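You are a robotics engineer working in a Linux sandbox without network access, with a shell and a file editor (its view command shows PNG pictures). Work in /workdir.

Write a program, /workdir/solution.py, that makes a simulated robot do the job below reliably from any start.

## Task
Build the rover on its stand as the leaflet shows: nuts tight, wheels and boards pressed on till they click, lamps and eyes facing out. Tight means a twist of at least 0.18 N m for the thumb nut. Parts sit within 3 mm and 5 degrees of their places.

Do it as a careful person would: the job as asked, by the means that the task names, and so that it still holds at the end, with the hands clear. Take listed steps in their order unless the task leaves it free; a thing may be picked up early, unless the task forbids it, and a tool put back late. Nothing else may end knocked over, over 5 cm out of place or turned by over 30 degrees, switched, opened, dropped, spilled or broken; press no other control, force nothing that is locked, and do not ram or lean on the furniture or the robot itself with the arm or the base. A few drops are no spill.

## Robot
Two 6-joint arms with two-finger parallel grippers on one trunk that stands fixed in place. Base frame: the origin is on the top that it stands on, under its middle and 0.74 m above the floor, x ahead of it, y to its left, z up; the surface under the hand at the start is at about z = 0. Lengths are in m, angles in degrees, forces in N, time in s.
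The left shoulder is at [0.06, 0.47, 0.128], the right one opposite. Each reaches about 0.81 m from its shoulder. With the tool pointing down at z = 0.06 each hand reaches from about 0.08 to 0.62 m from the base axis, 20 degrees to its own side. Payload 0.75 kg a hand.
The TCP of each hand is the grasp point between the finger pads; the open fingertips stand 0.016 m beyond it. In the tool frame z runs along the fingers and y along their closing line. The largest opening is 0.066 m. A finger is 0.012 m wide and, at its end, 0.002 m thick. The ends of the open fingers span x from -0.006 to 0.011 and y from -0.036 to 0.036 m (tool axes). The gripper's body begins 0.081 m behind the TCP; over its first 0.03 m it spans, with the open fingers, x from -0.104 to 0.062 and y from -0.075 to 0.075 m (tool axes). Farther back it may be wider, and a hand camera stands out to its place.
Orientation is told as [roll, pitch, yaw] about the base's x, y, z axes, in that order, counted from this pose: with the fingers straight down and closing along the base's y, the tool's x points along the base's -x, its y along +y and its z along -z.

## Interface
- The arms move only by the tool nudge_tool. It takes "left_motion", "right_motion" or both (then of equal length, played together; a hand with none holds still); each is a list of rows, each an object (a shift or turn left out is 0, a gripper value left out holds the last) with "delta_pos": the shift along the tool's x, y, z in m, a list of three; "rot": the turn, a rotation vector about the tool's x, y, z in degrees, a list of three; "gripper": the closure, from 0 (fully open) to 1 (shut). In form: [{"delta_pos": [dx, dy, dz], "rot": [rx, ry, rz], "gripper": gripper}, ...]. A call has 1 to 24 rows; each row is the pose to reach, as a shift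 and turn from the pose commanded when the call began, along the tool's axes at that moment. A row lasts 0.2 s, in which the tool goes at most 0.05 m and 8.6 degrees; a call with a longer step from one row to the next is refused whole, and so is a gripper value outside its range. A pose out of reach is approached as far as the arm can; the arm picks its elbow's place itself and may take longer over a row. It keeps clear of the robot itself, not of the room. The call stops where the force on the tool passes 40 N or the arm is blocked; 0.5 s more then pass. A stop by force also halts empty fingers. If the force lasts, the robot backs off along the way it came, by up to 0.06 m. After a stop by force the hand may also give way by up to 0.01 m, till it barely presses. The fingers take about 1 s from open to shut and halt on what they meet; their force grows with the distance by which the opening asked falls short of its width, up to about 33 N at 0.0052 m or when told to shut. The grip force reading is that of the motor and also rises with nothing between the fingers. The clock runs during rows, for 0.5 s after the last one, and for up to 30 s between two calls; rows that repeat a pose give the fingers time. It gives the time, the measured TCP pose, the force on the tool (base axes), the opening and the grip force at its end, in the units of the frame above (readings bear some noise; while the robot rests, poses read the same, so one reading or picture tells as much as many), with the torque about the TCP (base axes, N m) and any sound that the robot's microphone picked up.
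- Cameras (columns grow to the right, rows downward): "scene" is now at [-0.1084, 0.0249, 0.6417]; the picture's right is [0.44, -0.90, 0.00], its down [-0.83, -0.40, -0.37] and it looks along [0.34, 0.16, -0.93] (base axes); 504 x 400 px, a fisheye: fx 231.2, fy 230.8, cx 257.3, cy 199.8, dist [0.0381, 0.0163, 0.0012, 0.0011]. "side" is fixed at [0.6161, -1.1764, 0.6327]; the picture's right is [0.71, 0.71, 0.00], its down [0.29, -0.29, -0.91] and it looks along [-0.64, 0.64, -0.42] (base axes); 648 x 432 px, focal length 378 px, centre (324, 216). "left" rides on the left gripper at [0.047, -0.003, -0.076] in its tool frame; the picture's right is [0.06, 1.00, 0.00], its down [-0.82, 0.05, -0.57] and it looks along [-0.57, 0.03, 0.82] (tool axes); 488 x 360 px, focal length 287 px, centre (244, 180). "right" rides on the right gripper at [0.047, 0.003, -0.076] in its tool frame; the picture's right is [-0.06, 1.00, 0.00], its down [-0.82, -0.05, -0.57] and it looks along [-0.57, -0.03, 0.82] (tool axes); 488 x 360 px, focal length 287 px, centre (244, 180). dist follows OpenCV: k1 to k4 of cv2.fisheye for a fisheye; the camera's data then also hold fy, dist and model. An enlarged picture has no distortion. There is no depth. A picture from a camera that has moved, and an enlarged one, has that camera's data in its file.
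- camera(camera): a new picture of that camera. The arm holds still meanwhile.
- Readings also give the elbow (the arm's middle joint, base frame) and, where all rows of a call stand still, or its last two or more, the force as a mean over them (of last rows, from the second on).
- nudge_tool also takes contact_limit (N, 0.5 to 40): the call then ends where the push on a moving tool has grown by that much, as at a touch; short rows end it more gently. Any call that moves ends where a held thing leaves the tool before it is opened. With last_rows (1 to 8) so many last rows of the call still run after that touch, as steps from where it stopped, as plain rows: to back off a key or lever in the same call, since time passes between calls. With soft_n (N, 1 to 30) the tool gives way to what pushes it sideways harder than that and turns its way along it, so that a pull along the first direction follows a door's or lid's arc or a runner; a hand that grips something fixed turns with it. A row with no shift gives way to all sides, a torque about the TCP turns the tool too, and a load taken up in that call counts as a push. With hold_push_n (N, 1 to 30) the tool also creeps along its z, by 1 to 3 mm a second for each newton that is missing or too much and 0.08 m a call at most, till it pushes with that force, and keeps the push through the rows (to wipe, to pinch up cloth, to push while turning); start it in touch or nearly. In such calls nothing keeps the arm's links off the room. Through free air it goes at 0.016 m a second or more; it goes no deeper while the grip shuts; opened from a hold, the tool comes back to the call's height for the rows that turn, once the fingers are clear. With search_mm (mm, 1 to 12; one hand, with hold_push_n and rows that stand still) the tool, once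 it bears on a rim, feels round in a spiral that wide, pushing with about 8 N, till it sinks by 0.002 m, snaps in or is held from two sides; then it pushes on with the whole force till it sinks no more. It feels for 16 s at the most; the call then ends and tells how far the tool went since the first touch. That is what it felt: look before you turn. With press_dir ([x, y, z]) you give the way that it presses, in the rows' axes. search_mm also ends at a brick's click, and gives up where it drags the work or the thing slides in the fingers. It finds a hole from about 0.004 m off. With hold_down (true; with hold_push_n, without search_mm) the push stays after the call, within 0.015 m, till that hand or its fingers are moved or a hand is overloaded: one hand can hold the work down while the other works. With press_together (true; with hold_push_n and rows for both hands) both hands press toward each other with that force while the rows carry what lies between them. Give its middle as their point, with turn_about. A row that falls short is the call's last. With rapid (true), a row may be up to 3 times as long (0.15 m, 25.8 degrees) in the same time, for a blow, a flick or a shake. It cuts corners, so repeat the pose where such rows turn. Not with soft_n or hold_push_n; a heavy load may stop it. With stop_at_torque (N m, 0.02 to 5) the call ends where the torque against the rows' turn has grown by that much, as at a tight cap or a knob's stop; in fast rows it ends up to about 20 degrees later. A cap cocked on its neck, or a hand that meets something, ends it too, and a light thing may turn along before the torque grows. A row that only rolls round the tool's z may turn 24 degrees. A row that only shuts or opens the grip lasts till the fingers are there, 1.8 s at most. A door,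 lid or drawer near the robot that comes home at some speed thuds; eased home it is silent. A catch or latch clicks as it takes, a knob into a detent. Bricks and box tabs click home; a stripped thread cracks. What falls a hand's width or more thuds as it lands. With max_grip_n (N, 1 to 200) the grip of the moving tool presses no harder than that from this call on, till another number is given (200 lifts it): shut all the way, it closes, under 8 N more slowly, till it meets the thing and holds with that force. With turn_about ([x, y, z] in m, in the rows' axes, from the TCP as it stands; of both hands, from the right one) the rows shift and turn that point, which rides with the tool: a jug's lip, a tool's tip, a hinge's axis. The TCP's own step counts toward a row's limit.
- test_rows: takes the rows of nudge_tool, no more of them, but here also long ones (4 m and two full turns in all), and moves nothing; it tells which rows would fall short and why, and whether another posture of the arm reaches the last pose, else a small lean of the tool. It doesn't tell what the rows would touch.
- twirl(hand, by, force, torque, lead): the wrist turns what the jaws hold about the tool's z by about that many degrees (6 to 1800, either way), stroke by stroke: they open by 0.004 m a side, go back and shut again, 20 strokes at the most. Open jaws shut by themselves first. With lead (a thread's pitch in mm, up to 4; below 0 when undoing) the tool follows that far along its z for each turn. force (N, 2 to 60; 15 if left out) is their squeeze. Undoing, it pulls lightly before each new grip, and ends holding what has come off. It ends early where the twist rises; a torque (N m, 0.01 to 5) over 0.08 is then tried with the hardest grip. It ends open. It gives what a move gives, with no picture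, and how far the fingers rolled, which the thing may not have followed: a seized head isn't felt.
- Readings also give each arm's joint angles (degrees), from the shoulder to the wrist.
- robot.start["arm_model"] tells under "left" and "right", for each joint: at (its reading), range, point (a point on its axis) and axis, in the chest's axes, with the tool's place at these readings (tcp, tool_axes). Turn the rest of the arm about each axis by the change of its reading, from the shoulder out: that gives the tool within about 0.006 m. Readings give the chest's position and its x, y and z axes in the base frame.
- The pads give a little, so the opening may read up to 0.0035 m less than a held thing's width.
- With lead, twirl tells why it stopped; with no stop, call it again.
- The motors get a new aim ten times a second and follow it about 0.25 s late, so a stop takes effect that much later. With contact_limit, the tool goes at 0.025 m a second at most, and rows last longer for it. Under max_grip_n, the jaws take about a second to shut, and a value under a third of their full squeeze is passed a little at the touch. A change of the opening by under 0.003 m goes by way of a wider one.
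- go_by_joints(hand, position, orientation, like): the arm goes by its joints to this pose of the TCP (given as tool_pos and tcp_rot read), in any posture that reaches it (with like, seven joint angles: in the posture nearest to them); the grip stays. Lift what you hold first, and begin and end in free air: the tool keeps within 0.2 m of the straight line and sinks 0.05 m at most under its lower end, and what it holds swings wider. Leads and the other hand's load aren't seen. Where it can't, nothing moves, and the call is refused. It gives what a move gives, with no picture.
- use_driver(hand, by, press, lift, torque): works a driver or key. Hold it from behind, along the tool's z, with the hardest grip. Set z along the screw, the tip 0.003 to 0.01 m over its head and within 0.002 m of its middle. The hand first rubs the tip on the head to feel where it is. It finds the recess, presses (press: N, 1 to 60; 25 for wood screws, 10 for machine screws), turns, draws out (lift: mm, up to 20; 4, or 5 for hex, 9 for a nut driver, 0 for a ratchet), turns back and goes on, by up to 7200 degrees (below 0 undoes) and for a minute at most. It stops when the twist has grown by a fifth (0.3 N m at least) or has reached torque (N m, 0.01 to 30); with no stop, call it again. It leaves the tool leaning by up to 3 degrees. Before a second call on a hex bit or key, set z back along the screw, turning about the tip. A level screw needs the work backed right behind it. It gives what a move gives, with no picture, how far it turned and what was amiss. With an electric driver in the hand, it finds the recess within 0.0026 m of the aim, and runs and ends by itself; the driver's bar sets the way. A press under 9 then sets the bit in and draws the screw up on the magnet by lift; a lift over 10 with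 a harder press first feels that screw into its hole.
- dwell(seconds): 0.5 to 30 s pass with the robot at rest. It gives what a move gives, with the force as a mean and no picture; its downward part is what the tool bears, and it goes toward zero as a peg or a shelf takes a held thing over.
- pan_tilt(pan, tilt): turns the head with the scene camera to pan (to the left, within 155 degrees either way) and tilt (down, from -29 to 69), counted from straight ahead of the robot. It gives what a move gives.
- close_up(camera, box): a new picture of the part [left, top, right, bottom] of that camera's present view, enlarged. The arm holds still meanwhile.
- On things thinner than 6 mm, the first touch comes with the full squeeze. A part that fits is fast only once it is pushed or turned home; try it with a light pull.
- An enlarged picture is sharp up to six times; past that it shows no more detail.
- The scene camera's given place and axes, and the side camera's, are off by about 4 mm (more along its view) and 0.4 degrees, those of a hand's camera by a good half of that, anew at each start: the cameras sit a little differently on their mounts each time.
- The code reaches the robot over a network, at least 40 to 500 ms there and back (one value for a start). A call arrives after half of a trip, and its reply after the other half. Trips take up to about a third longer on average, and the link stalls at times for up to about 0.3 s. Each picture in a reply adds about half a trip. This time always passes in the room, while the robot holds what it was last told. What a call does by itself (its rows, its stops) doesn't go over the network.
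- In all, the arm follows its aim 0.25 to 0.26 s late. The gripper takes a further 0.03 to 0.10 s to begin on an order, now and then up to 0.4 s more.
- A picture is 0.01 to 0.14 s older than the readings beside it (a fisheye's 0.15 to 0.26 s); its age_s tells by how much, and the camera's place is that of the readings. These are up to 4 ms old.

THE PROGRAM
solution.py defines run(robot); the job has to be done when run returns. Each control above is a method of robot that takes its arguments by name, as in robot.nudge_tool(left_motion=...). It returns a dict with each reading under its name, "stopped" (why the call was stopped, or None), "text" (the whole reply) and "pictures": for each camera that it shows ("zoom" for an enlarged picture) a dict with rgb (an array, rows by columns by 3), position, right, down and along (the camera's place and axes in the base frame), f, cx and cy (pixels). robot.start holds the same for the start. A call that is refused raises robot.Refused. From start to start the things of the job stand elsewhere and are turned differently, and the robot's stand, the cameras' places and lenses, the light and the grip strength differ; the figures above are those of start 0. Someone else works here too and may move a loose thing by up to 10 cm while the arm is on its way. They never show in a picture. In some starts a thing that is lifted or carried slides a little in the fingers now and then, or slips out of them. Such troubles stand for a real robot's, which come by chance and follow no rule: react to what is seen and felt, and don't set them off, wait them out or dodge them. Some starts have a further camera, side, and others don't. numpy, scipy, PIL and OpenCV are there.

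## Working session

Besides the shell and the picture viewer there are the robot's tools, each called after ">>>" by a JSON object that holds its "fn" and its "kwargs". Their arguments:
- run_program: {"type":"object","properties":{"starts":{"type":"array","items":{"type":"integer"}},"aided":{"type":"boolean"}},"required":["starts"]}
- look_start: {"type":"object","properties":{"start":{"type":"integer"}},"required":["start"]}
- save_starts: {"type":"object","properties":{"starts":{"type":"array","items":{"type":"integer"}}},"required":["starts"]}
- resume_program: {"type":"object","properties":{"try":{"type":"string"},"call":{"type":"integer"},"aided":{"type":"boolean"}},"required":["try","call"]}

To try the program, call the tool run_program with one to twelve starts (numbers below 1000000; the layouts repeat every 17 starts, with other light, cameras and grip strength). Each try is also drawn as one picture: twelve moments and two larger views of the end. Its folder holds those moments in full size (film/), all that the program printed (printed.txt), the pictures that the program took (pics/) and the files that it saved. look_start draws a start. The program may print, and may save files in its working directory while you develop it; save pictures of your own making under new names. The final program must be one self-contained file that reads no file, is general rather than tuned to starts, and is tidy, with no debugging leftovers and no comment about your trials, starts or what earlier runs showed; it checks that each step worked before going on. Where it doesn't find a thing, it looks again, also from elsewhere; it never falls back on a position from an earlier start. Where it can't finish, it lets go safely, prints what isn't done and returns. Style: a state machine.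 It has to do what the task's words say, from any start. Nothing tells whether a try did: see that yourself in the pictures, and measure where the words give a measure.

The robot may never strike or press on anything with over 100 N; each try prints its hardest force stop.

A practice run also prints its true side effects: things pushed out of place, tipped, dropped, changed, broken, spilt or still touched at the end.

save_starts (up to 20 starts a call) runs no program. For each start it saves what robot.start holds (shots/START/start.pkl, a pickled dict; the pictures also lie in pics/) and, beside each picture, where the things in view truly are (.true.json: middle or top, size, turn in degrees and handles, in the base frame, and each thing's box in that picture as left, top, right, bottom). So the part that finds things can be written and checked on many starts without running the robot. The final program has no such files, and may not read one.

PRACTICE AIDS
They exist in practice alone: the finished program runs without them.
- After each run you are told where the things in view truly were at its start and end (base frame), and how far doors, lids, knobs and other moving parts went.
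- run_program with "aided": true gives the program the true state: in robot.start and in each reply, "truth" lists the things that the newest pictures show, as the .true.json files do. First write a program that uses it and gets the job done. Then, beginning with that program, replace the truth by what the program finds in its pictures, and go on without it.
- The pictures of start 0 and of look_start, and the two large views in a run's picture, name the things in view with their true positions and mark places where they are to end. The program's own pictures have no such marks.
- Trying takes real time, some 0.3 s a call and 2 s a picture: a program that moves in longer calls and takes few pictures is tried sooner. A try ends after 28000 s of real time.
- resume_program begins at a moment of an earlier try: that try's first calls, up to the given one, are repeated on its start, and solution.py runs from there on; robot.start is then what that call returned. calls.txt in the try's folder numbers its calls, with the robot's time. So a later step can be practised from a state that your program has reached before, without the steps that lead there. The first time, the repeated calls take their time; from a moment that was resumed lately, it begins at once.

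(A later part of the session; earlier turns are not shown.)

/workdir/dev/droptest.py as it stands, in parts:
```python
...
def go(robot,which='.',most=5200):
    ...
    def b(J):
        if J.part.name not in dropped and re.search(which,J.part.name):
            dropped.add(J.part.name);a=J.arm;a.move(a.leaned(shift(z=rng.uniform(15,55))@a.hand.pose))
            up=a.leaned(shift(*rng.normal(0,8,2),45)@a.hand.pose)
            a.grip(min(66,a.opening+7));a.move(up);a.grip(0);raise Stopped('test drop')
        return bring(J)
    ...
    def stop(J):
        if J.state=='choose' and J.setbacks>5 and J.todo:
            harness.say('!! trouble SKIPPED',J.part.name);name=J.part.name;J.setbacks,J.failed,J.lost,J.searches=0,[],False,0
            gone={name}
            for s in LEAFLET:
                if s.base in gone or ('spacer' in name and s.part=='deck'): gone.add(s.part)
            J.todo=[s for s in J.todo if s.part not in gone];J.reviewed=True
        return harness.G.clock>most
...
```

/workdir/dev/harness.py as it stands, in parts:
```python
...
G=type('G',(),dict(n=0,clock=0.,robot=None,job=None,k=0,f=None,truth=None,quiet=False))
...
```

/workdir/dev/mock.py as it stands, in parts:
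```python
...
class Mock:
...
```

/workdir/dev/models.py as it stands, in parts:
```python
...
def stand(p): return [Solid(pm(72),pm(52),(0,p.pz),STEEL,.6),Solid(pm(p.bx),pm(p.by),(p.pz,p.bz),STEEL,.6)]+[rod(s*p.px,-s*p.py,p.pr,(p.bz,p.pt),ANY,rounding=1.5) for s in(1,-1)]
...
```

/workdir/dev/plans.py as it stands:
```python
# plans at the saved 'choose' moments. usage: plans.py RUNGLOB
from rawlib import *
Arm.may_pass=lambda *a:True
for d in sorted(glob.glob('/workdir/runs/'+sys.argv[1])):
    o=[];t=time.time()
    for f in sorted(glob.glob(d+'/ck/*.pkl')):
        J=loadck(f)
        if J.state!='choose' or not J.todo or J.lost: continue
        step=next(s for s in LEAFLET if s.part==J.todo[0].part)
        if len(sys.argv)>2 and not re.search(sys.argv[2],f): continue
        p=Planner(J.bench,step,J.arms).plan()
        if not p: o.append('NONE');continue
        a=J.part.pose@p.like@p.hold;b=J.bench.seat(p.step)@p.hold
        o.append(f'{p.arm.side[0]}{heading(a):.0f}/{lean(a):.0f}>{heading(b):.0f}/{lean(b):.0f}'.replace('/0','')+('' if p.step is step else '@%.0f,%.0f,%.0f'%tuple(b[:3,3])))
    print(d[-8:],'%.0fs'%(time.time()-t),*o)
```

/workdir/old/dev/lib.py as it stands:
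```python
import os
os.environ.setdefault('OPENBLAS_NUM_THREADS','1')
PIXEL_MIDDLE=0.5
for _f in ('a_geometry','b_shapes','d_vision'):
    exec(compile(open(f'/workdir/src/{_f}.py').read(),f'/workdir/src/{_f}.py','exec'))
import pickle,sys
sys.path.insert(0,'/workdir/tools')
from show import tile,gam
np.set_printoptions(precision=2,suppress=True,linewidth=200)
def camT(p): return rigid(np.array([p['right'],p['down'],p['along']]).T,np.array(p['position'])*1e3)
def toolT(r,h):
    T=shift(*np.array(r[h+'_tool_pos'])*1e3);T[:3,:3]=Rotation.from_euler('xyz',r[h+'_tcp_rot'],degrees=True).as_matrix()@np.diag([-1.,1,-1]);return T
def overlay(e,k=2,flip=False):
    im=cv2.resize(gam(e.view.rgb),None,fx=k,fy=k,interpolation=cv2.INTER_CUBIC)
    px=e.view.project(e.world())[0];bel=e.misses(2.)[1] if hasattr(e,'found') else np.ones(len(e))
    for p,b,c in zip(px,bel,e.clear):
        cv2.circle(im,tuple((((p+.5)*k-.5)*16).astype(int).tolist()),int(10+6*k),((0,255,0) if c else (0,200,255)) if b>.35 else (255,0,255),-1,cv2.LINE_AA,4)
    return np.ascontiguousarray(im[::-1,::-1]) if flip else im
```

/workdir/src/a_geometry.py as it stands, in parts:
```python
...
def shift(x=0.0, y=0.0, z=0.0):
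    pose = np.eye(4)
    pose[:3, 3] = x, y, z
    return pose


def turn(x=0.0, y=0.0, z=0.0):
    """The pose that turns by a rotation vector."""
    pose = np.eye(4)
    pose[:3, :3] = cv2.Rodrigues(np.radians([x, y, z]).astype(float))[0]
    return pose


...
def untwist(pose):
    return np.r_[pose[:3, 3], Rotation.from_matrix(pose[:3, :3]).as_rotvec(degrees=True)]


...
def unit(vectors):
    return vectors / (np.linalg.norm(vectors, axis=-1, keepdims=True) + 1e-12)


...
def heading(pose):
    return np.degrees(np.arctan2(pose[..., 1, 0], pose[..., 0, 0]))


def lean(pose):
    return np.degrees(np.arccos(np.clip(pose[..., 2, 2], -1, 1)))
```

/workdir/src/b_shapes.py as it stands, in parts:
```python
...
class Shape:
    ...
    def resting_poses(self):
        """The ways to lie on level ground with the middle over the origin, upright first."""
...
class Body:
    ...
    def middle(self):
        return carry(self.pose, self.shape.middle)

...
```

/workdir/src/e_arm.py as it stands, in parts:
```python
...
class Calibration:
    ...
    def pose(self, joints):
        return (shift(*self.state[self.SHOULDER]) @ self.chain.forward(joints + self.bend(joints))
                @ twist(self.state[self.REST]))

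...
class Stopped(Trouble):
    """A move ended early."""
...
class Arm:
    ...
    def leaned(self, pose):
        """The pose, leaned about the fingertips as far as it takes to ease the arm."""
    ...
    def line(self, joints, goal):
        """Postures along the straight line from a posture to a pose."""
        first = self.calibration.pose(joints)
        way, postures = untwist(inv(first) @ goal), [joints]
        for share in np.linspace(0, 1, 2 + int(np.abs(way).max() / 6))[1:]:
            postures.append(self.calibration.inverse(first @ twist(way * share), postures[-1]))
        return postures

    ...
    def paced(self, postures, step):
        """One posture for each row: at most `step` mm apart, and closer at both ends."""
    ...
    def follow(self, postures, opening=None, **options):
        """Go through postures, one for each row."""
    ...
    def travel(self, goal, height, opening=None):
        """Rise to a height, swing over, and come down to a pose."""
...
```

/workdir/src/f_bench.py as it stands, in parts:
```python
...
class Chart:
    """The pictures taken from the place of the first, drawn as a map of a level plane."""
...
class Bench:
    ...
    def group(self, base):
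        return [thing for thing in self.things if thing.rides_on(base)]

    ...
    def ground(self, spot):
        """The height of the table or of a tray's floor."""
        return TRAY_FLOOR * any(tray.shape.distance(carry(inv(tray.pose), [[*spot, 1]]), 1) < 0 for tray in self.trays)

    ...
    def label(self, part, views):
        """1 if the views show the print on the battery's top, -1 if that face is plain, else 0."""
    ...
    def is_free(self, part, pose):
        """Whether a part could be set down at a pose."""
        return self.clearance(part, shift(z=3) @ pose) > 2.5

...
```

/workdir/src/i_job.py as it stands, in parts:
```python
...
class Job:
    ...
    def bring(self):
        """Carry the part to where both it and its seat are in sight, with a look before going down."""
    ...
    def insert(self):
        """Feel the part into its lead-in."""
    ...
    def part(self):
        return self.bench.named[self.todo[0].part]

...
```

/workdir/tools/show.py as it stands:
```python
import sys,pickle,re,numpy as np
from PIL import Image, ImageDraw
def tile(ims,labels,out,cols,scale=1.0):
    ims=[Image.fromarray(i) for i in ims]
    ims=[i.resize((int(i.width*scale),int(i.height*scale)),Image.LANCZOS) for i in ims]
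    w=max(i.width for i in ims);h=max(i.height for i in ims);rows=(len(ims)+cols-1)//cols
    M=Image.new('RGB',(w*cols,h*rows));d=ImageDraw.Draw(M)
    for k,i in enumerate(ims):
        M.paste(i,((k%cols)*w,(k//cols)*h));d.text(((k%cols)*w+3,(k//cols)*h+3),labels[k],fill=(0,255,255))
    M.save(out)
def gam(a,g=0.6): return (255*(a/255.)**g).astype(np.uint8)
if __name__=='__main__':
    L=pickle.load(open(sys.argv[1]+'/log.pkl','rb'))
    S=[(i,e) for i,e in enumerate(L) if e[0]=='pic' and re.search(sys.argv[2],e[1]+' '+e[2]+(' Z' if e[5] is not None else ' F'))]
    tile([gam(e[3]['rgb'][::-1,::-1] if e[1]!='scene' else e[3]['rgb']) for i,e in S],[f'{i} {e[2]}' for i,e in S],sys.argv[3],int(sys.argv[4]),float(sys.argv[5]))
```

```bash
cd /workdir && for f in $(grep -l "left the tool" runs/0*/log.txt); do echo -n "$f: "; awk '/==/{s=$0} /left the tool/&&/>>/{print s, "|", substr($0,1,70)}' $f; done; cat > dev/falltest.py <<'E'
# drops chosen parts from travel height and has the job bring each back to where it was packed
import harness
from lib import *
import lib
say=harness.say
def truth(J):
    from rawlib import NAMES
    key=dict(NAMES,blue='tilt',purple='radio');key=next(v for k,v in key.items() if k in J.part.name)
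    return '; '.join(f"{np.multiply(t['centre'],1e3).round()} y{t['yaw']:g} t{t.get('tilt')}" for t in harness.G.truth or [] if key in t['name'])
def go(robot,names,seed,most=3000,resume=None):
    rng=np.random.default_rng(seed);bring=Job.bring;real={s.part:s for s in LEAFLET}
    steps=[replace(real[n],base=t,seat=ps[n][1],entry=8,finish='lower',way=(0,0,-1)) for n in names for t,(_,ps) in PACKING.items() if n in ps]
    lib.LEAFLET=harness.LEAFLET=steps
    def b(J):
        if J.part.name not in J.dropped:
            J.dropped.add(J.part.name);a=J.arm;h=a.hand.pose;to=(J.bench.stand.pose-h)[:2,3];f=rng.uniform(0,.3)
            top=a.leaned(shift(*to*f,rng.uniform(70,125)-h[2,3])@h@turn(z=rng.normal(0,12)));a.travel(top,top[2,3])
            P=a.paced(a.line(a.joints,a.leaned(shift(*unit(to)*rng.uniform(10,80),15)@a.hand.pose)),20)
            a.follow(P,min(66,a.opening+12));a.grip(0);raise Stopped('test drop')
        say('TRUTH held',truth(J),'model',J.part.middle.round(),untwist(J.part.pose)[3:].round())
        return bring(J)
    Job.bring=b
    search=Job.search
    def s(J):
        try: return search(J)
        finally: say('TRUTH found',truth(J),'model',J.part.middle.round(),'h%.0f t%.0f'%(heading(J.part.pose),lean(J.part.pose)))
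    Job.search=s
    def stop(J):
        if J.state=='choose' and J.setbacks>6 and J.todo:
            say('!! trouble SKIPPED',J.part.name);J.setbacks,J.failed,J.lost,J.searches=0,[],False,0;J.todo.pop(0)
        return harness.G.clock>most
    def prep(J):
        J.reviewed=True
        if not resume: J.dropped=set()
    harness.go(robot,stop=stop,prep=prep,resume=resume)
E
cat > solution.py <<'E'
import sys,os,re
sys.path.insert(0,'/workdir/dev')
import falltest
P='''battery,rear spacer,right motor,range finder,chassis
battery,front nut,left wheel,blue board,deck
battery,computer,right light bar,front spacer,chassis
battery,rear nut,green board,left light bar,deck
battery,left motor,purple board,right wheel,chassis
battery,front spacer,range finder,computer,deck
rear spacer,green board,right light bar,left wheel,chassis
front nut,blue board,left light bar,right motor,deck
battery,purple board,range finder,left motor,rear nut
computer,right wheel,right light bar,green board,rear spacer'''.split('\n')
def run(robot):
    s=int(re.search(r'start(\d+)',os.getcwd()).group(1))
    falltest.go(robot,P[s%10].split(','),s,most=2300)
E
cat > dev/m.py <<'E'
import mock,falltest,os,shutil
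d='/workdir/runs/mock_start3';shutil.rmtree(d,ignore_errors=True);os.makedirs(d);os.chdir(d)
from lib import *
M=mock.Mock(3)
g=M.grip
def grip(a,o):
    p=M.held.get(a.side);g(a,o)
    if p and o>0 and p.pose[2,3]>45:
        m=p.middle[:2]
        for _ in range(300):
            p.pose=shift(*m,M.B.ground(m))@turn(z=mock.rng.uniform(-180,180))@p.shape.resting_poses()[2];m=m+mock.rng.normal(0,5,2)
            if M.B.is_free(p,p.pose): break
M.grip=grip
falltest.go(M,['rear spacer','blue board'],1)
E
cd dev; timeout 500 python3 m.py; grep -E '==|!!|cand' ../runs/mock_start3/log.txt | grep -vE 'choose|take|bring|insert|lower|release' | cut -c1-170
```

```text
runs/012_start0/log.txt:  278    330 == bring battery  |  279    334 >> nudge_tool stopped in row 9 (left hand): the held thing
runs/015_start1/log.txt:  |  266    335 >> nudge_tool stopped in row 9 (left hand): the held thing
runs/018_start13/log.txt:  158    164 == screw front nut  |  220    254 >> nudge_tool stopped in row 9 (left hand): the held thing
runs/018_start8/log.txt:   31     44 == bring chassis  |   32     47 >> nudge_tool stopped in row 10 (left hand): the held thin
runs/022_start3/log.txt:  631    473 == take deck  |  638    483 >> nudge_tool stopped in row 6 (left hand): the held thing
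runs/024_start14/log.txt:  363    426 == bring deck  |  364    428 >> nudge_tool stopped in row 9 (left hand): the held thing
runs/029_start29/log.txt:  380    417 == bring battery  |  381    420 >> nudge_tool stopped in row 11 (left hand): the held thin
The rover is built.
real 71 left 0
  14      5 == acquaint rear spacer 
  17      6 == acquaint rear spacer 
  35     16 !! trouble Stopped test drop
  35     16 == retreat rear spacer 
  46     21 == search rear spacer 
  48     21 candidates 6s 0.73 [ 41. 157. 12.] [43. 97. 94.];
  56     23 candidates 5s 1.19 [ 41. 156. 12.] [43. 97. 94.];
  60     25 == acquaint rear spacer 
  66     28 == approach rear spacer l yaw 43>0 tilt 38 w 15.9 [ 41. 156. 4.]
  96     44 == inspect rear spacer 
 135     62 == inspect rear spacer 
 145     66 == acquaint blue board 
 148     67 == acquaint blue board 
 166     77 !! trouble Stopped test drop
 166     77 == retreat blue board 
 177     82 == search blue board 
 179     82 candidates 9s 0.76 [ 83. -186. 12.] [ 6. -89. 7.];
 187     84 candidates 7s 1.26 [ 83. -186. 12.] [ 6. -88. 7.];
 191     86 == acquaint blue board 
 197     89 == approach blue board r yaw 8>0 tilt 38 w 21.7 [ 110. -120. -0.]
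 227    105 == inspect blue board 
 266    123 == inspect blue board 
 273    125 == finish  
 275    127 == report  
 275    127 == None  
```

```bash
cd /workdir
cp solution.py tools/fallstub.py; rm -rf runs/01[0-7]_start*/pics runs/02[0-3]_start*/pics runs/024_start*/pics; df -h /workdir | tail -1
```

```text
/dev/vda        252G   30G   52G  37% /
```

>>> {"fn": "run_program", "kwargs": {"starts": [40,41,42,43,44,45,46,47,48,49], "aided": true}}

```text
start 40: the program ran to its end; ended at 1105 s after 774 calls; force stops 1, the hardest at 40 N; side effects: none; picture: runs/032_start40/film.png
truly, at the start (base frame, m): build stand middle [0.159, 0.02, 0.02], turned -71.0 degrees; rover chassis middle [0.193, 0.276, 0.04], turned -88.0 degrees; battery pack middle [0.049, 0.287, 0.019], turned -88.0 degrees; rover deck middle [0.195, 0.173, 0.019], turned -88.0 degrees; range finder middle [0.057, -0.309, 0.018], turned -99.0 degrees; drive motor middle [0.222, -0.283, 0.015], turned -9.0 degrees; deck spacer middle [0.028, 0.209, 0.021], turned -88.0 degrees; light bar middle [0.026, -0.202, 0.013], turned 171.0 degrees; drive motor middle [0.232, -0.222, 0.015], turned -9.0 degrees; deck spacer middle [0.03, 0.157, 0.021], turned -88.0 degrees; light bar middle [0.011, -0.291, 0.013], turned 171.0 degrees; drive wheel middle [0.121, -0.336, 0.034], turned -9.0 degrees; drive wheel middle [0.21, -0.351, 0.034], turned -9.0 degrees; thumb nut middle [0.076, 0.21, 0.011], turned -88.0 degrees; thumb nut middle [0.078, 0.159, 0.011], turned -88.0 degrees; computer module middle [0.146, -0.198, 0.012], turned -99.0 degrees
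truly, at the end (base frame, m): build stand middle [0.159, 0.02, 0.02], turned -71.0 degrees; rover chassis middle [0.193, 0.275, 0.04], turned -88.0 degrees; battery pack middle [0.05, 0.287, 0.019], turned -88.0 degrees; rover deck middle [0.196, 0.174, 0.019], turned -88.0 degrees; range finder middle [0.052, -0.311, 0.018], turned -99.0 degrees; drive motor middle [0.218, -0.285, 0.015], turned -9.0 degrees; deck spacer middle [0.029, 0.21, 0.021], turned -88.0 degrees; light bar middle [0.023, -0.204, 0.013], turned 170.0 degrees; drive motor middle [0.229, -0.224, 0.015], turned -10.0 degrees; deck spacer middle [0.031, 0.158, 0.021], turned -111.0 degrees; light bar middle [0.008, -0.293, 0.013], turned 171.0 degrees; drive wheel middle [0.117, -0.339, 0.034], turned -10.0 degrees; drive wheel middle [0.205, -0.354, 0.034], turned -10.0 degrees; thumb nut middle [0.077, 0.21, 0.011], turned -93.0 degrees; thumb nut middle [0.086, 0.158, 0.011], turned -85.0 degrees; computer module middle [0.143, -0.2, 0.012], turned -99.0 degrees
The rover is built.
real 1825 left 0

start 41: the program ran to its end; ended at 1055 s after 474 calls; force stops 3, the hardest at 50 N; side effects: none; picture: runs/032_start41/film.png
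truly, at the start (base frame, m): build stand middle [0.188, -0.049, 0.02], turned -98.0 degrees; rover chassis middle [0.173, 0.282, 0.04], turned -92.0 degrees; battery pack middle [0.03, 0.304, 0.019], turned -92.0 degrees; rover deck middle [0.168, 0.179, 0.019], turned -92.0 degrees; range finder middle [0.087, -0.326, 0.018], turned -89.0 degrees; drive motor middle [0.244, -0.27, 0.015], turned 1.0 degrees; deck spacer middle [0.004, 0.227, 0.021], turned -92.0 degrees; light bar middle [0.037, -0.228, 0.013], turned -179.0 degrees; drive motor middle [0.243, -0.208, 0.015], turned 1.0 degrees; deck spacer middle [0.002, 0.175, 0.021], turned -92.0 degrees; light bar middle [0.04, -0.318, 0.013], turned -179.0 degrees; drive wheel middle [0.156, -0.341, 0.034], turned 1.0 degrees; drive wheel middle [0.246, -0.34, 0.034], turned 1.0 degrees; thumb nut middle [0.052, 0.225, 0.011], turned -92.0 degrees; thumb nut middle [0.05, 0.173, 0.011], turned -92.0 degrees; computer module middle [0.155, -0.201, 0.012], turned -89.0 degrees
truly, at the end (base frame, m): build stand middle [0.188, -0.049, 0.02], turned -98.0 degrees; rover chassis middle [0.174, 0.28, 0.04], turned -92.0 degrees; battery pack middle [0.056, 0.166, 0.019], turned -56.0 degrees; rover deck middle [0.167, 0.176, 0.019], turned -93.0 degrees; range finder middle [0.087, -0.326, 0.018], turned -89.0 degrees; drive motor middle [0.244, -0.27, 0.015], turned 1.0 degrees; deck spacer middle [0.005, 0.225, 0.021], turned -92.0 degrees; light bar middle [0.037, -0.228, 0.013], turned -179.0 degrees; drive motor middle [0.243, -0.208, 0.015], turned 1.0 degrees; deck spacer middle [0.004, 0.173, 0.021], turned -92.0 degrees; light bar middle [0.04, -0.318, 0.013], turned -179.0 degrees; drive wheel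 middle [0.156, -0.341, 0.034], turned 1.0 degrees; drive wheel middle [0.246, -0.34, 0.034], turned 1.0 degrees; thumb nut middle [0.096, 0.137, 0.015], turned 140.0 degrees; thumb nut middle [0.072, 0.138, 0.011], turned -114.0 degrees; computer module middle [0.155, -0.201, 0.012], turned -89.0 degrees
Stopped at the front nut: out of reach.
Not done: front nut, left wheel, blue board, deck
real 2071 left 4

start 42: the program ran to its end; ended at 1073 s after 857 calls; force stops 0; side effects: none; picture: runs/032_start42/film.png
truly, at the start (base frame, m): build stand middle [0.196, 0.0, 0.02], turned -75.0 degrees; rover chassis middle [0.195, 0.277, 0.04], turned -95.0 degrees; battery pack middle [0.054, 0.307, 0.019], turned -95.0 degrees; rover deck middle [0.184, 0.174, 0.019], turned -95.0 degrees; range finder middle [0.079, -0.333, 0.018], turned -93.0 degrees; drive motor middle [0.24, -0.288, 0.015], turned -3.0 degrees; deck spacer middle [0.023, 0.232, 0.021], turned -95.0 degrees; light bar middle [0.036, -0.23, 0.013], turned 177.0 degrees; drive motor middle [0.243, -0.226, 0.015], turned -3.0 degrees; deck spacer middle [0.018, 0.18, 0.021], turned -95.0 degrees; light bar middle [0.032, -0.32, 0.013], turned 177.0 degrees; drive wheel middle [0.146, -0.353, 0.034], turned -3.0 degrees; drive wheel middle [0.235, -0.358, 0.034], turned -3.0 degrees; thumb nut middle [0.071, 0.227, 0.011], turned -95.0 degrees; thumb nut middle [0.066, 0.175, 0.011], turned -95.0 degrees; computer module middle [0.155, -0.212, 0.012], turned -93.0 degrees
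truly, at the end (base frame, m): build stand middle [0.196, 0.0, 0.02], turned -75.0 degrees; rover chassis middle [0.195, 0.277, 0.04], turned -95.0 degrees; battery pack middle [0.055, 0.308, 0.019], turned 85.0 degrees; rover deck middle [0.184, 0.174, 0.019], turned -96.0 degrees; range finder middle [0.079, -0.332, 0.018], turned -93.0 degrees; drive motor middle [0.239, -0.288, 0.015], turned -3.0 degrees; deck spacer middle [0.024, 0.232, 0.021], turned 17.0 degrees; light bar middle [0.036, -0.23, 0.013], turned 177.0 degrees; drive motor middle [0.243, -0.226, 0.015], turned -3.0 degrees; deck spacer middle [0.019, 0.181, 0.021], turned -96.0 degrees; light bar middle [0.032, -0.321, 0.013], turned 177.0 degrees; drive wheel middle [0.145, -0.353, 0.034], turned -3.0 degrees; drive wheel middle [0.235, -0.358, 0.034], turned -3.0 degrees; thumb nut middle [0.07, 0.226, 0.011], turned -97.0 degrees; thumb nut middle [0.067, 0.176, 0.011], turned -96.0 degrees; computer module middle [0.155, -0.211, 0.012], turned -92.0 degrees
The rover is built.
real 1891 left 0

start 43: the program ran to its end; ended at 968 s after 710 calls; force stops 0; side effects: none; picture: runs/032_start43/film.png
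truly, at the start (base frame, m): build stand middle [0.198, 0.017, 0.02], turned -102.0 degrees; rover chassis middle [0.179, 0.304, 0.04], turned -86.0 degrees; battery pack middle [0.035, 0.312, 0.019], turned -86.0 degrees; rover deck middle [0.184, 0.201, 0.019], turned -86.0 degrees; range finder middle [0.064, -0.326, 0.018], turned -94.0 degrees; drive motor middle [0.225, -0.284, 0.015], turned -4.0 degrees; deck spacer middle [0.016, 0.232, 0.021], turned -86.0 degrees; light bar middle [0.023, -0.223, 0.013], turned 176.0 degrees; drive motor middle [0.229, -0.222, 0.015], turned -4.0 degrees; deck spacer middle [0.02, 0.18, 0.021], turned -86.0 degrees; light bar middle [0.017, -0.312, 0.013], turned 176.0 degrees; drive wheel middle [0.13, -0.347, 0.034], turned -4.0 degrees; drive wheel middle [0.22, -0.353, 0.034], turned -4.0 degrees; thumb nut middle [0.064, 0.235, 0.011], turned -86.0 degrees; thumb nut middle [0.068, 0.183, 0.011], turned -86.0 degrees; computer module middle [0.142, -0.206, 0.012], turned -94.0 degrees
truly, at the end (base frame, m): build stand middle [0.198, 0.017, 0.02], turned -102.0 degrees; rover chassis middle [0.175, 0.306, 0.04], turned -92.0 degrees; battery pack middle [0.03, 0.313, 0.019], turned 93.0 degrees; rover deck middle [0.184, 0.199, 0.019], turned -87.0 degrees; range finder middle [0.064, -0.326, 0.018], turned -94.0 degrees; drive motor middle [0.225, -0.284, 0.015], turned -4.0 degrees; deck spacer middle [0.012, 0.233, 0.021], turned -87.0 degrees; light bar middle [0.023, -0.222, 0.013], turned 176.0 degrees; drive motor middle [0.229, -0.222, 0.015], turned -4.0 degrees; deck spacer middle [0.014, 0.181, 0.021], turned -87.0 degrees; light bar middle [0.017, -0.312, 0.013], turned 176.0 degrees; drive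 wheel middle [0.13, -0.347, 0.034], turned -4.0 degrees; drive wheel middle [0.22, -0.353, 0.034], turned -4.0 degrees; thumb nut middle [0.062, 0.183, 0.011], turned -65.0 degrees; thumb nut middle [0.086, 0.161, 0.016], turned 2.0 degrees; computer module middle [0.142, -0.206, 0.012], turned -94.0 degrees
The rover is built.
real 1733 left 0

start 44: the program ran to its end; ended at 823 s after 541 calls; force stops 0; side effects: none; picture: runs/032_start44/film.png
truly, at the start (base frame, m): build stand middle [0.168, -0.039, 0.02], turned -70.0 degrees; rover chassis middle [0.191, 0.297, 0.04], turned -90.0 degrees; battery pack middle [0.048, 0.314, 0.019], turned -90.0 degrees; rover deck middle [0.189, 0.194, 0.019], turned -90.0 degrees; range finder middle [0.089, -0.326, 0.018], turned -90.0 degrees; drive motor middle [0.247, -0.273, 0.015], turned 0.0 degrees; deck spacer middle [0.024, 0.236, 0.021], turned -90.0 degrees; light bar middle [0.041, -0.226, 0.013], turned -180.0 degrees; drive motor middle [0.247, -0.211, 0.015], turned 0.0 degrees; deck spacer middle [0.024, 0.184, 0.021], turned -90.0 degrees; light bar middle [0.041, -0.316, 0.013], turned -180.0 degrees; drive wheel middle [0.156, -0.342, 0.034], turned 0.0 degrees; drive wheel middle [0.246, -0.342, 0.034], turned 0.0 degrees; thumb nut middle [0.072, 0.236, 0.011], turned -90.0 degrees; thumb nut middle [0.072, 0.184, 0.011], turned -90.0 degrees; computer module middle [0.159, -0.201, 0.012], turned -90.0 degrees
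truly, at the end (base frame, m): build stand middle [0.168, -0.039, 0.02], turned -70.0 degrees; rover chassis middle [0.194, 0.3, 0.04], turned -90.0 degrees; battery pack middle [0.048, 0.314, 0.019], turned -90.0 degrees; rover deck middle [0.19, 0.193, 0.019], turned -90.0 degrees; range finder middle [0.089, -0.325, 0.018], turned -90.0 degrees; drive motor middle [0.248, -0.273, 0.015], turned 1.0 degrees; deck spacer middle [0.024, 0.236, 0.021], turned -90.0 degrees; light bar middle [0.041, -0.225, 0.013], turned -180.0 degrees; drive motor middle [0.247, -0.21, 0.015], turned 0.0 degrees; deck spacer middle [0.024, 0.184, 0.021], turned -90.0 degrees; light bar middle [0.041, -0.315, 0.013], turned -180.0 degrees; drive wheel middle [0.157, -0.341, 0.034], turned 0.0 degrees; drive wheel middle [0.248, -0.342, 0.034], turned 0.0 degrees; thumb nut middle [0.072, 0.236, 0.011], turned -90.0 degrees; thumb nut middle [0.072, 0.184, 0.011], turned -90.0 degrees; computer module middle [0.159, -0.201, 0.012], turned -90.0 degrees
The rover is built.
real 1520 left 0

start 45: the program ran to its end; ended at 1050 s after 1442 calls; force stops 0; side effects: none; picture: runs/032_start45/film.png
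truly, at the start (base frame, m): build stand middle [0.161, -0.036, 0.02], turned -72.0 degrees; rover chassis middle [0.191, 0.3, 0.04], turned -87.0 degrees; battery pack middle [0.047, 0.308, 0.019], turned -87.0 degrees; rover deck middle [0.196, 0.197, 0.019], turned -87.0 degrees; range finder middle [0.056, -0.325, 0.018], turned -95.0 degrees; drive motor middle [0.218, -0.288, 0.015], turned -5.0 degrees; deck spacer middle [0.028, 0.229, 0.021], turned -87.0 degrees; light bar middle [0.017, -0.221, 0.013], turned 175.0 degrees; drive motor middle [0.224, -0.226, 0.015], turned -5.0 degrees; deck spacer middle [0.031, 0.177, 0.021], turned -87.0 degrees; light bar middle [0.009, -0.311, 0.013], turned 175.0 degrees; drive wheel middle [0.122, -0.348, 0.034], turned -5.0 degrees; drive wheel middle [0.211, -0.357, 0.034], turned -5.0 degrees; thumb nut middle [0.076, 0.232, 0.011], turned -87.0 degrees; thumb nut middle [0.079, 0.18, 0.011], turned -87.0 degrees; computer module middle [0.137, -0.208, 0.012], turned -95.0 degrees
truly, at the end (base frame, m): build stand middle [0.176, -0.085, 0.02], turned -72.0 degrees; rover chassis middle [0.191, 0.3, 0.04], turned -87.0 degrees; battery pack middle [0.047, 0.307, 0.019], turned -87.0 degrees; rover deck middle [0.197, 0.196, 0.019], turned -87.0 degrees; range finder middle [0.055, -0.327, 0.018], turned -95.0 degrees; drive motor middle [0.218, -0.288, 0.015], turned -5.0 degrees; deck spacer middle [0.028, 0.229, 0.021], turned -80.0 degrees; light bar middle [0.017, -0.222, 0.013], turned 175.0 degrees; drive motor middle [0.224, -0.226, 0.015], turned -5.0 degrees; deck spacer middle [0.031, 0.177, 0.021], turned -87.0 degrees; light bar middle [0.009, -0.312, 0.013], turned 175.0 degrees; drive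 wheel middle [0.122, -0.349, 0.034], turned -5.0 degrees; drive wheel middle [0.211, -0.357, 0.034], turned -5.0 degrees; thumb nut middle [0.075, 0.232, 0.011], turned -87.0 degrees; thumb nut middle [0.079, 0.18, 0.011], turned -87.0 degrees; computer module middle [0.137, -0.208, 0.012], turned -95.0 degrees
The rover is built.
real 1833 left 0

start 46: the program ran to its end; ended at 1342 s after 966 calls; force stops 1, the hardest at 40 N; side effects: none; picture: runs/032_start46/film.png
truly, at the start (base frame, m): build stand middle [0.18, 0.004, 0.02], turned -97.0 degrees; rover chassis middle [0.19, 0.305, 0.04], turned -85.0 degrees; battery pack middle [0.046, 0.308, 0.019], turned -85.0 degrees; rover deck middle [0.199, 0.202, 0.019], turned -85.0 degrees; range finder middle [0.082, -0.329, 0.018], turned -93.0 degrees; drive motor middle [0.244, -0.286, 0.015], turned -3.0 degrees; deck spacer middle [0.03, 0.228, 0.021], turned -85.0 degrees; light bar middle [0.041, -0.226, 0.013], turned 177.0 degrees; drive motor middle [0.247, -0.224, 0.015], turned -3.0 degrees; deck spacer middle [0.035, 0.176, 0.021], turned -85.0 degrees; light bar middle [0.036, -0.316, 0.013], turned 177.0 degrees; drive wheel middle [0.149, -0.349, 0.034], turned -3.0 degrees; drive wheel middle [0.239, -0.355, 0.034], turned -3.0 degrees; thumb nut middle [0.078, 0.233, 0.011], turned -85.0 degrees; thumb nut middle [0.083, 0.181, 0.011], turned -85.0 degrees; computer module middle [0.16, -0.209, 0.012], turned -93.0 degrees
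truly, at the end (base frame, m): build stand middle [0.18, 0.004, 0.02], turned -97.0 degrees; rover chassis middle [0.19, 0.304, 0.04], turned -84.0 degrees; battery pack middle [0.046, 0.308, 0.019], turned -85.0 degrees; rover deck middle [0.199, 0.202, 0.019], turned -85.0 degrees; range finder middle [0.077, -0.343, 0.018], turned -93.0 degrees; drive motor middle [0.239, -0.3, 0.015], turned -3.0 degrees; deck spacer middle [0.03, 0.228, 0.021], turned -85.0 degrees; light bar middle [0.037, -0.24, 0.013], turned 176.0 degrees; drive motor middle [0.243, -0.238, 0.015], turned -3.0 degrees; deck spacer middle [0.035, 0.176, 0.021], turned -60.0 degrees; light bar middle [0.031, -0.329, 0.013], turned 177.0 degrees; drive wheel middle [0.146, -0.363, 0.034], turned -4.0 degrees; drive wheel middle [0.234, -0.37, 0.034], turned -4.0 degrees; thumb nut middle [0.078, 0.233, 0.011], turned -85.0 degrees; thumb nut middle [0.083, 0.181, 0.011], turned -85.0 degrees; computer module middle [0.156, -0.225, 0.012], turned -95.0 degrees
The rover is built.
real 2095 left 0

start 47: the program ran to its end; ended at 930 s after 779 calls; force stops 0; side effects: none; picture: runs/032_start47/film.png
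truly, at the start (base frame, m): build stand middle [0.177, 0.009, 0.02], turned -83.0 degrees; rover chassis middle [0.162, 0.283, 0.04], turned -86.0 degrees; battery pack middle [0.019, 0.289, 0.019], turned -86.0 degrees; rover deck middle [0.168, 0.18, 0.019], turned -86.0 degrees; range finder middle [0.055, -0.325, 0.018], turned -94.0 degrees; drive motor middle [0.218, -0.285, 0.015], turned -4.0 degrees; deck spacer middle [0.0, 0.21, 0.021], turned -86.0 degrees; light bar middle [0.016, -0.222, 0.013], turned 176.0 degrees; drive motor middle [0.222, -0.223, 0.015], turned -4.0 degrees; deck spacer middle [0.004, 0.158, 0.021], turned -86.0 degrees; light bar middle [0.009, -0.311, 0.013], turned 176.0 degrees; drive wheel middle [0.122, -0.347, 0.034], turned -4.0 degrees; drive wheel middle [0.211, -0.354, 0.034], turned -4.0 degrees; thumb nut middle [0.048, 0.213, 0.011], turned -86.0 degrees; thumb nut middle [0.052, 0.161, 0.011], turned -86.0 degrees; computer module middle [0.135, -0.207, 0.012], turned -94.0 degrees
truly, at the end (base frame, m): build stand middle [0.177, 0.009, 0.02], turned -83.0 degrees; rover chassis middle [0.162, 0.257, 0.04], turned -84.0 degrees; battery pack middle [0.018, 0.259, 0.019], turned -84.0 degrees; rover deck middle [0.17, 0.154, 0.019], turned -84.0 degrees; range finder middle [0.055, -0.325, 0.018], turned -94.0 degrees; drive motor middle [0.218, -0.285, 0.015], turned -4.0 degrees; deck spacer middle [0.002, 0.179, 0.021], turned -84.0 degrees; light bar middle [0.016, -0.222, 0.013], turned 176.0 degrees; drive motor middle [0.222, -0.223, 0.015], turned -4.0 degrees; deck spacer middle [0.008, 0.127, 0.021], turned -84.0 degrees; light bar middle [0.009, -0.311, 0.013], turned 176.0 degrees; drive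 wheel middle [0.122, -0.347, 0.034], turned -4.0 degrees; drive wheel middle [0.211, -0.354, 0.034], turned -4.0 degrees; thumb nut middle [0.078, 0.136, 0.011], turned -108.0 degrees; thumb nut middle [0.053, 0.132, 0.011], turned -85.0 degrees; computer module middle [0.135, -0.207, 0.012], turned -94.0 degrees
The rover is built.
real 1811 left 0

start 48: the program ran to its end; ended at 1391 s after 1198 calls; force stops 0; side effects: none; picture: runs/032_start48/film.png
truly, at the start (base frame, m): build stand middle [0.194, -0.044, 0.02], turned -89.0 degrees; rover chassis middle [0.183, 0.27, 0.04], turned -95.0 degrees; battery pack middle [0.042, 0.3, 0.019], turned -95.0 degrees; rover deck middle [0.172, 0.168, 0.019], turned -95.0 degrees; range finder middle [0.068, -0.32, 0.018], turned -85.0 degrees; drive motor middle [0.221, -0.253, 0.015], turned 5.0 degrees; deck spacer middle [0.011, 0.225, 0.021], turned -95.0 degrees; light bar middle [0.012, -0.225, 0.013], turned -175.0 degrees; drive motor middle [0.215, -0.191, 0.015], turned 5.0 degrees; deck spacer middle [0.006, 0.173, 0.021], turned -95.0 degrees; light bar middle [0.02, -0.314, 0.013], turned -175.0 degrees; drive wheel middle [0.137, -0.33, 0.034], turned 5.0 degrees; drive wheel middle [0.227, -0.322, 0.034], turned 5.0 degrees; thumb nut middle [0.059, 0.22, 0.011], turned -95.0 degrees; thumb nut middle [0.054, 0.169, 0.011], turned -95.0 degrees; computer module middle [0.127, -0.19, 0.012], turned -85.0 degrees
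truly, at the end (base frame, m): build stand middle [0.194, -0.044, 0.02], turned -89.0 degrees; rover chassis middle [0.183, 0.27, 0.04], turned -95.0 degrees; battery pack middle [0.041, 0.299, 0.019], turned -95.0 degrees; rover deck middle [0.172, 0.168, 0.019], turned -96.0 degrees; range finder middle [0.068, -0.321, 0.018], turned -84.0 degrees; drive motor middle [0.22, -0.254, 0.015], turned 6.0 degrees; deck spacer middle [0.011, 0.224, 0.021], turned -95.0 degrees; light bar middle [0.012, -0.226, 0.013], turned -174.0 degrees; drive motor middle [0.215, -0.192, 0.015], turned 5.0 degrees; deck spacer middle [0.006, 0.172, 0.021], turned -95.0 degrees; light bar middle [0.02, -0.316, 0.013], turned -174.0 degrees; drive wheel middle [0.138, -0.332, 0.034], turned 6.0 degrees; drive wheel middle [0.227, -0.323, 0.034], turned 6.0 degrees; thumb nut middle [0.059, 0.22, 0.011], turned -95.0 degrees; thumb nut middle [0.056, 0.168, 0.011], turned 62.0 degrees; computer module middle [0.127, -0.191, 0.012], turned -84.0 degrees
The rover is built.
real 2180 left 0

start 49: the program ran to its end; ended at 680 s after 587 calls; force stops 0; side effects: none; picture: runs/032_start49/film.png
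truly, at the start (base frame, m): build stand middle [0.175, -0.045, 0.02], turned -86.0 degrees; rover chassis middle [0.176, 0.29, 0.04], turned -82.0 degrees; battery pack middle [0.032, 0.287, 0.019], turned -82.0 degrees; rover deck middle [0.189, 0.187, 0.019], turned -82.0 degrees; range finder middle [0.07, -0.308, 0.018], turned -92.0 degrees; drive motor middle [0.23, -0.26, 0.015], turned -2.0 degrees; deck spacer middle [0.019, 0.206, 0.021], turned -82.0 degrees; light bar middle [0.025, -0.207, 0.013], turned 178.0 degrees; drive motor middle [0.231, -0.198, 0.015], turned -2.0 degrees; deck spacer middle [0.026, 0.155, 0.021], turned -82.0 degrees; light bar middle [0.022, -0.297, 0.013], turned 178.0 degrees; drive wheel middle [0.137, -0.327, 0.034], turned -2.0 degrees; drive wheel middle [0.227, -0.33, 0.034], turned -2.0 degrees; thumb nut middle [0.067, 0.213, 0.011], turned -82.0 degrees; thumb nut middle [0.074, 0.161, 0.011], turned -82.0 degrees; computer module middle [0.144, -0.186, 0.012], turned -92.0 degrees
truly, at the end (base frame, m): build stand middle [0.175, -0.045, 0.02], turned -86.0 degrees; rover chassis middle [0.176, 0.29, 0.04], turned -82.0 degrees; battery pack middle [0.032, 0.288, 0.019], turned -82.0 degrees; rover deck middle [0.189, 0.188, 0.019], turned -82.0 degrees; range finder middle [0.069, -0.308, 0.018], turned -92.0 degrees; drive motor middle [0.229, -0.26, 0.015], turned -2.0 degrees; deck spacer middle [0.019, 0.208, 0.021], turned -83.0 degrees; light bar middle [0.025, -0.207, 0.013], turned 178.0 degrees; drive motor middle [0.231, -0.198, 0.015], turned -2.0 degrees; deck spacer middle [0.026, 0.155, 0.021], turned 31.0 degrees; light bar middle [0.022, -0.297, 0.013], turned 178.0 degrees; drive wheel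 middle [0.137, -0.327, 0.034], turned -2.0 degrees; drive wheel middle [0.227, -0.33, 0.034], turned 178.0 degrees; thumb nut middle [0.067, 0.213, 0.011], turned -82.0 degrees; thumb nut middle [0.074, 0.162, 0.011], turned -82.0 degrees; computer module middle [0.143, -0.187, 0.012], turned -91.0 degrees
The rover is built.
real 1239 left 0
```

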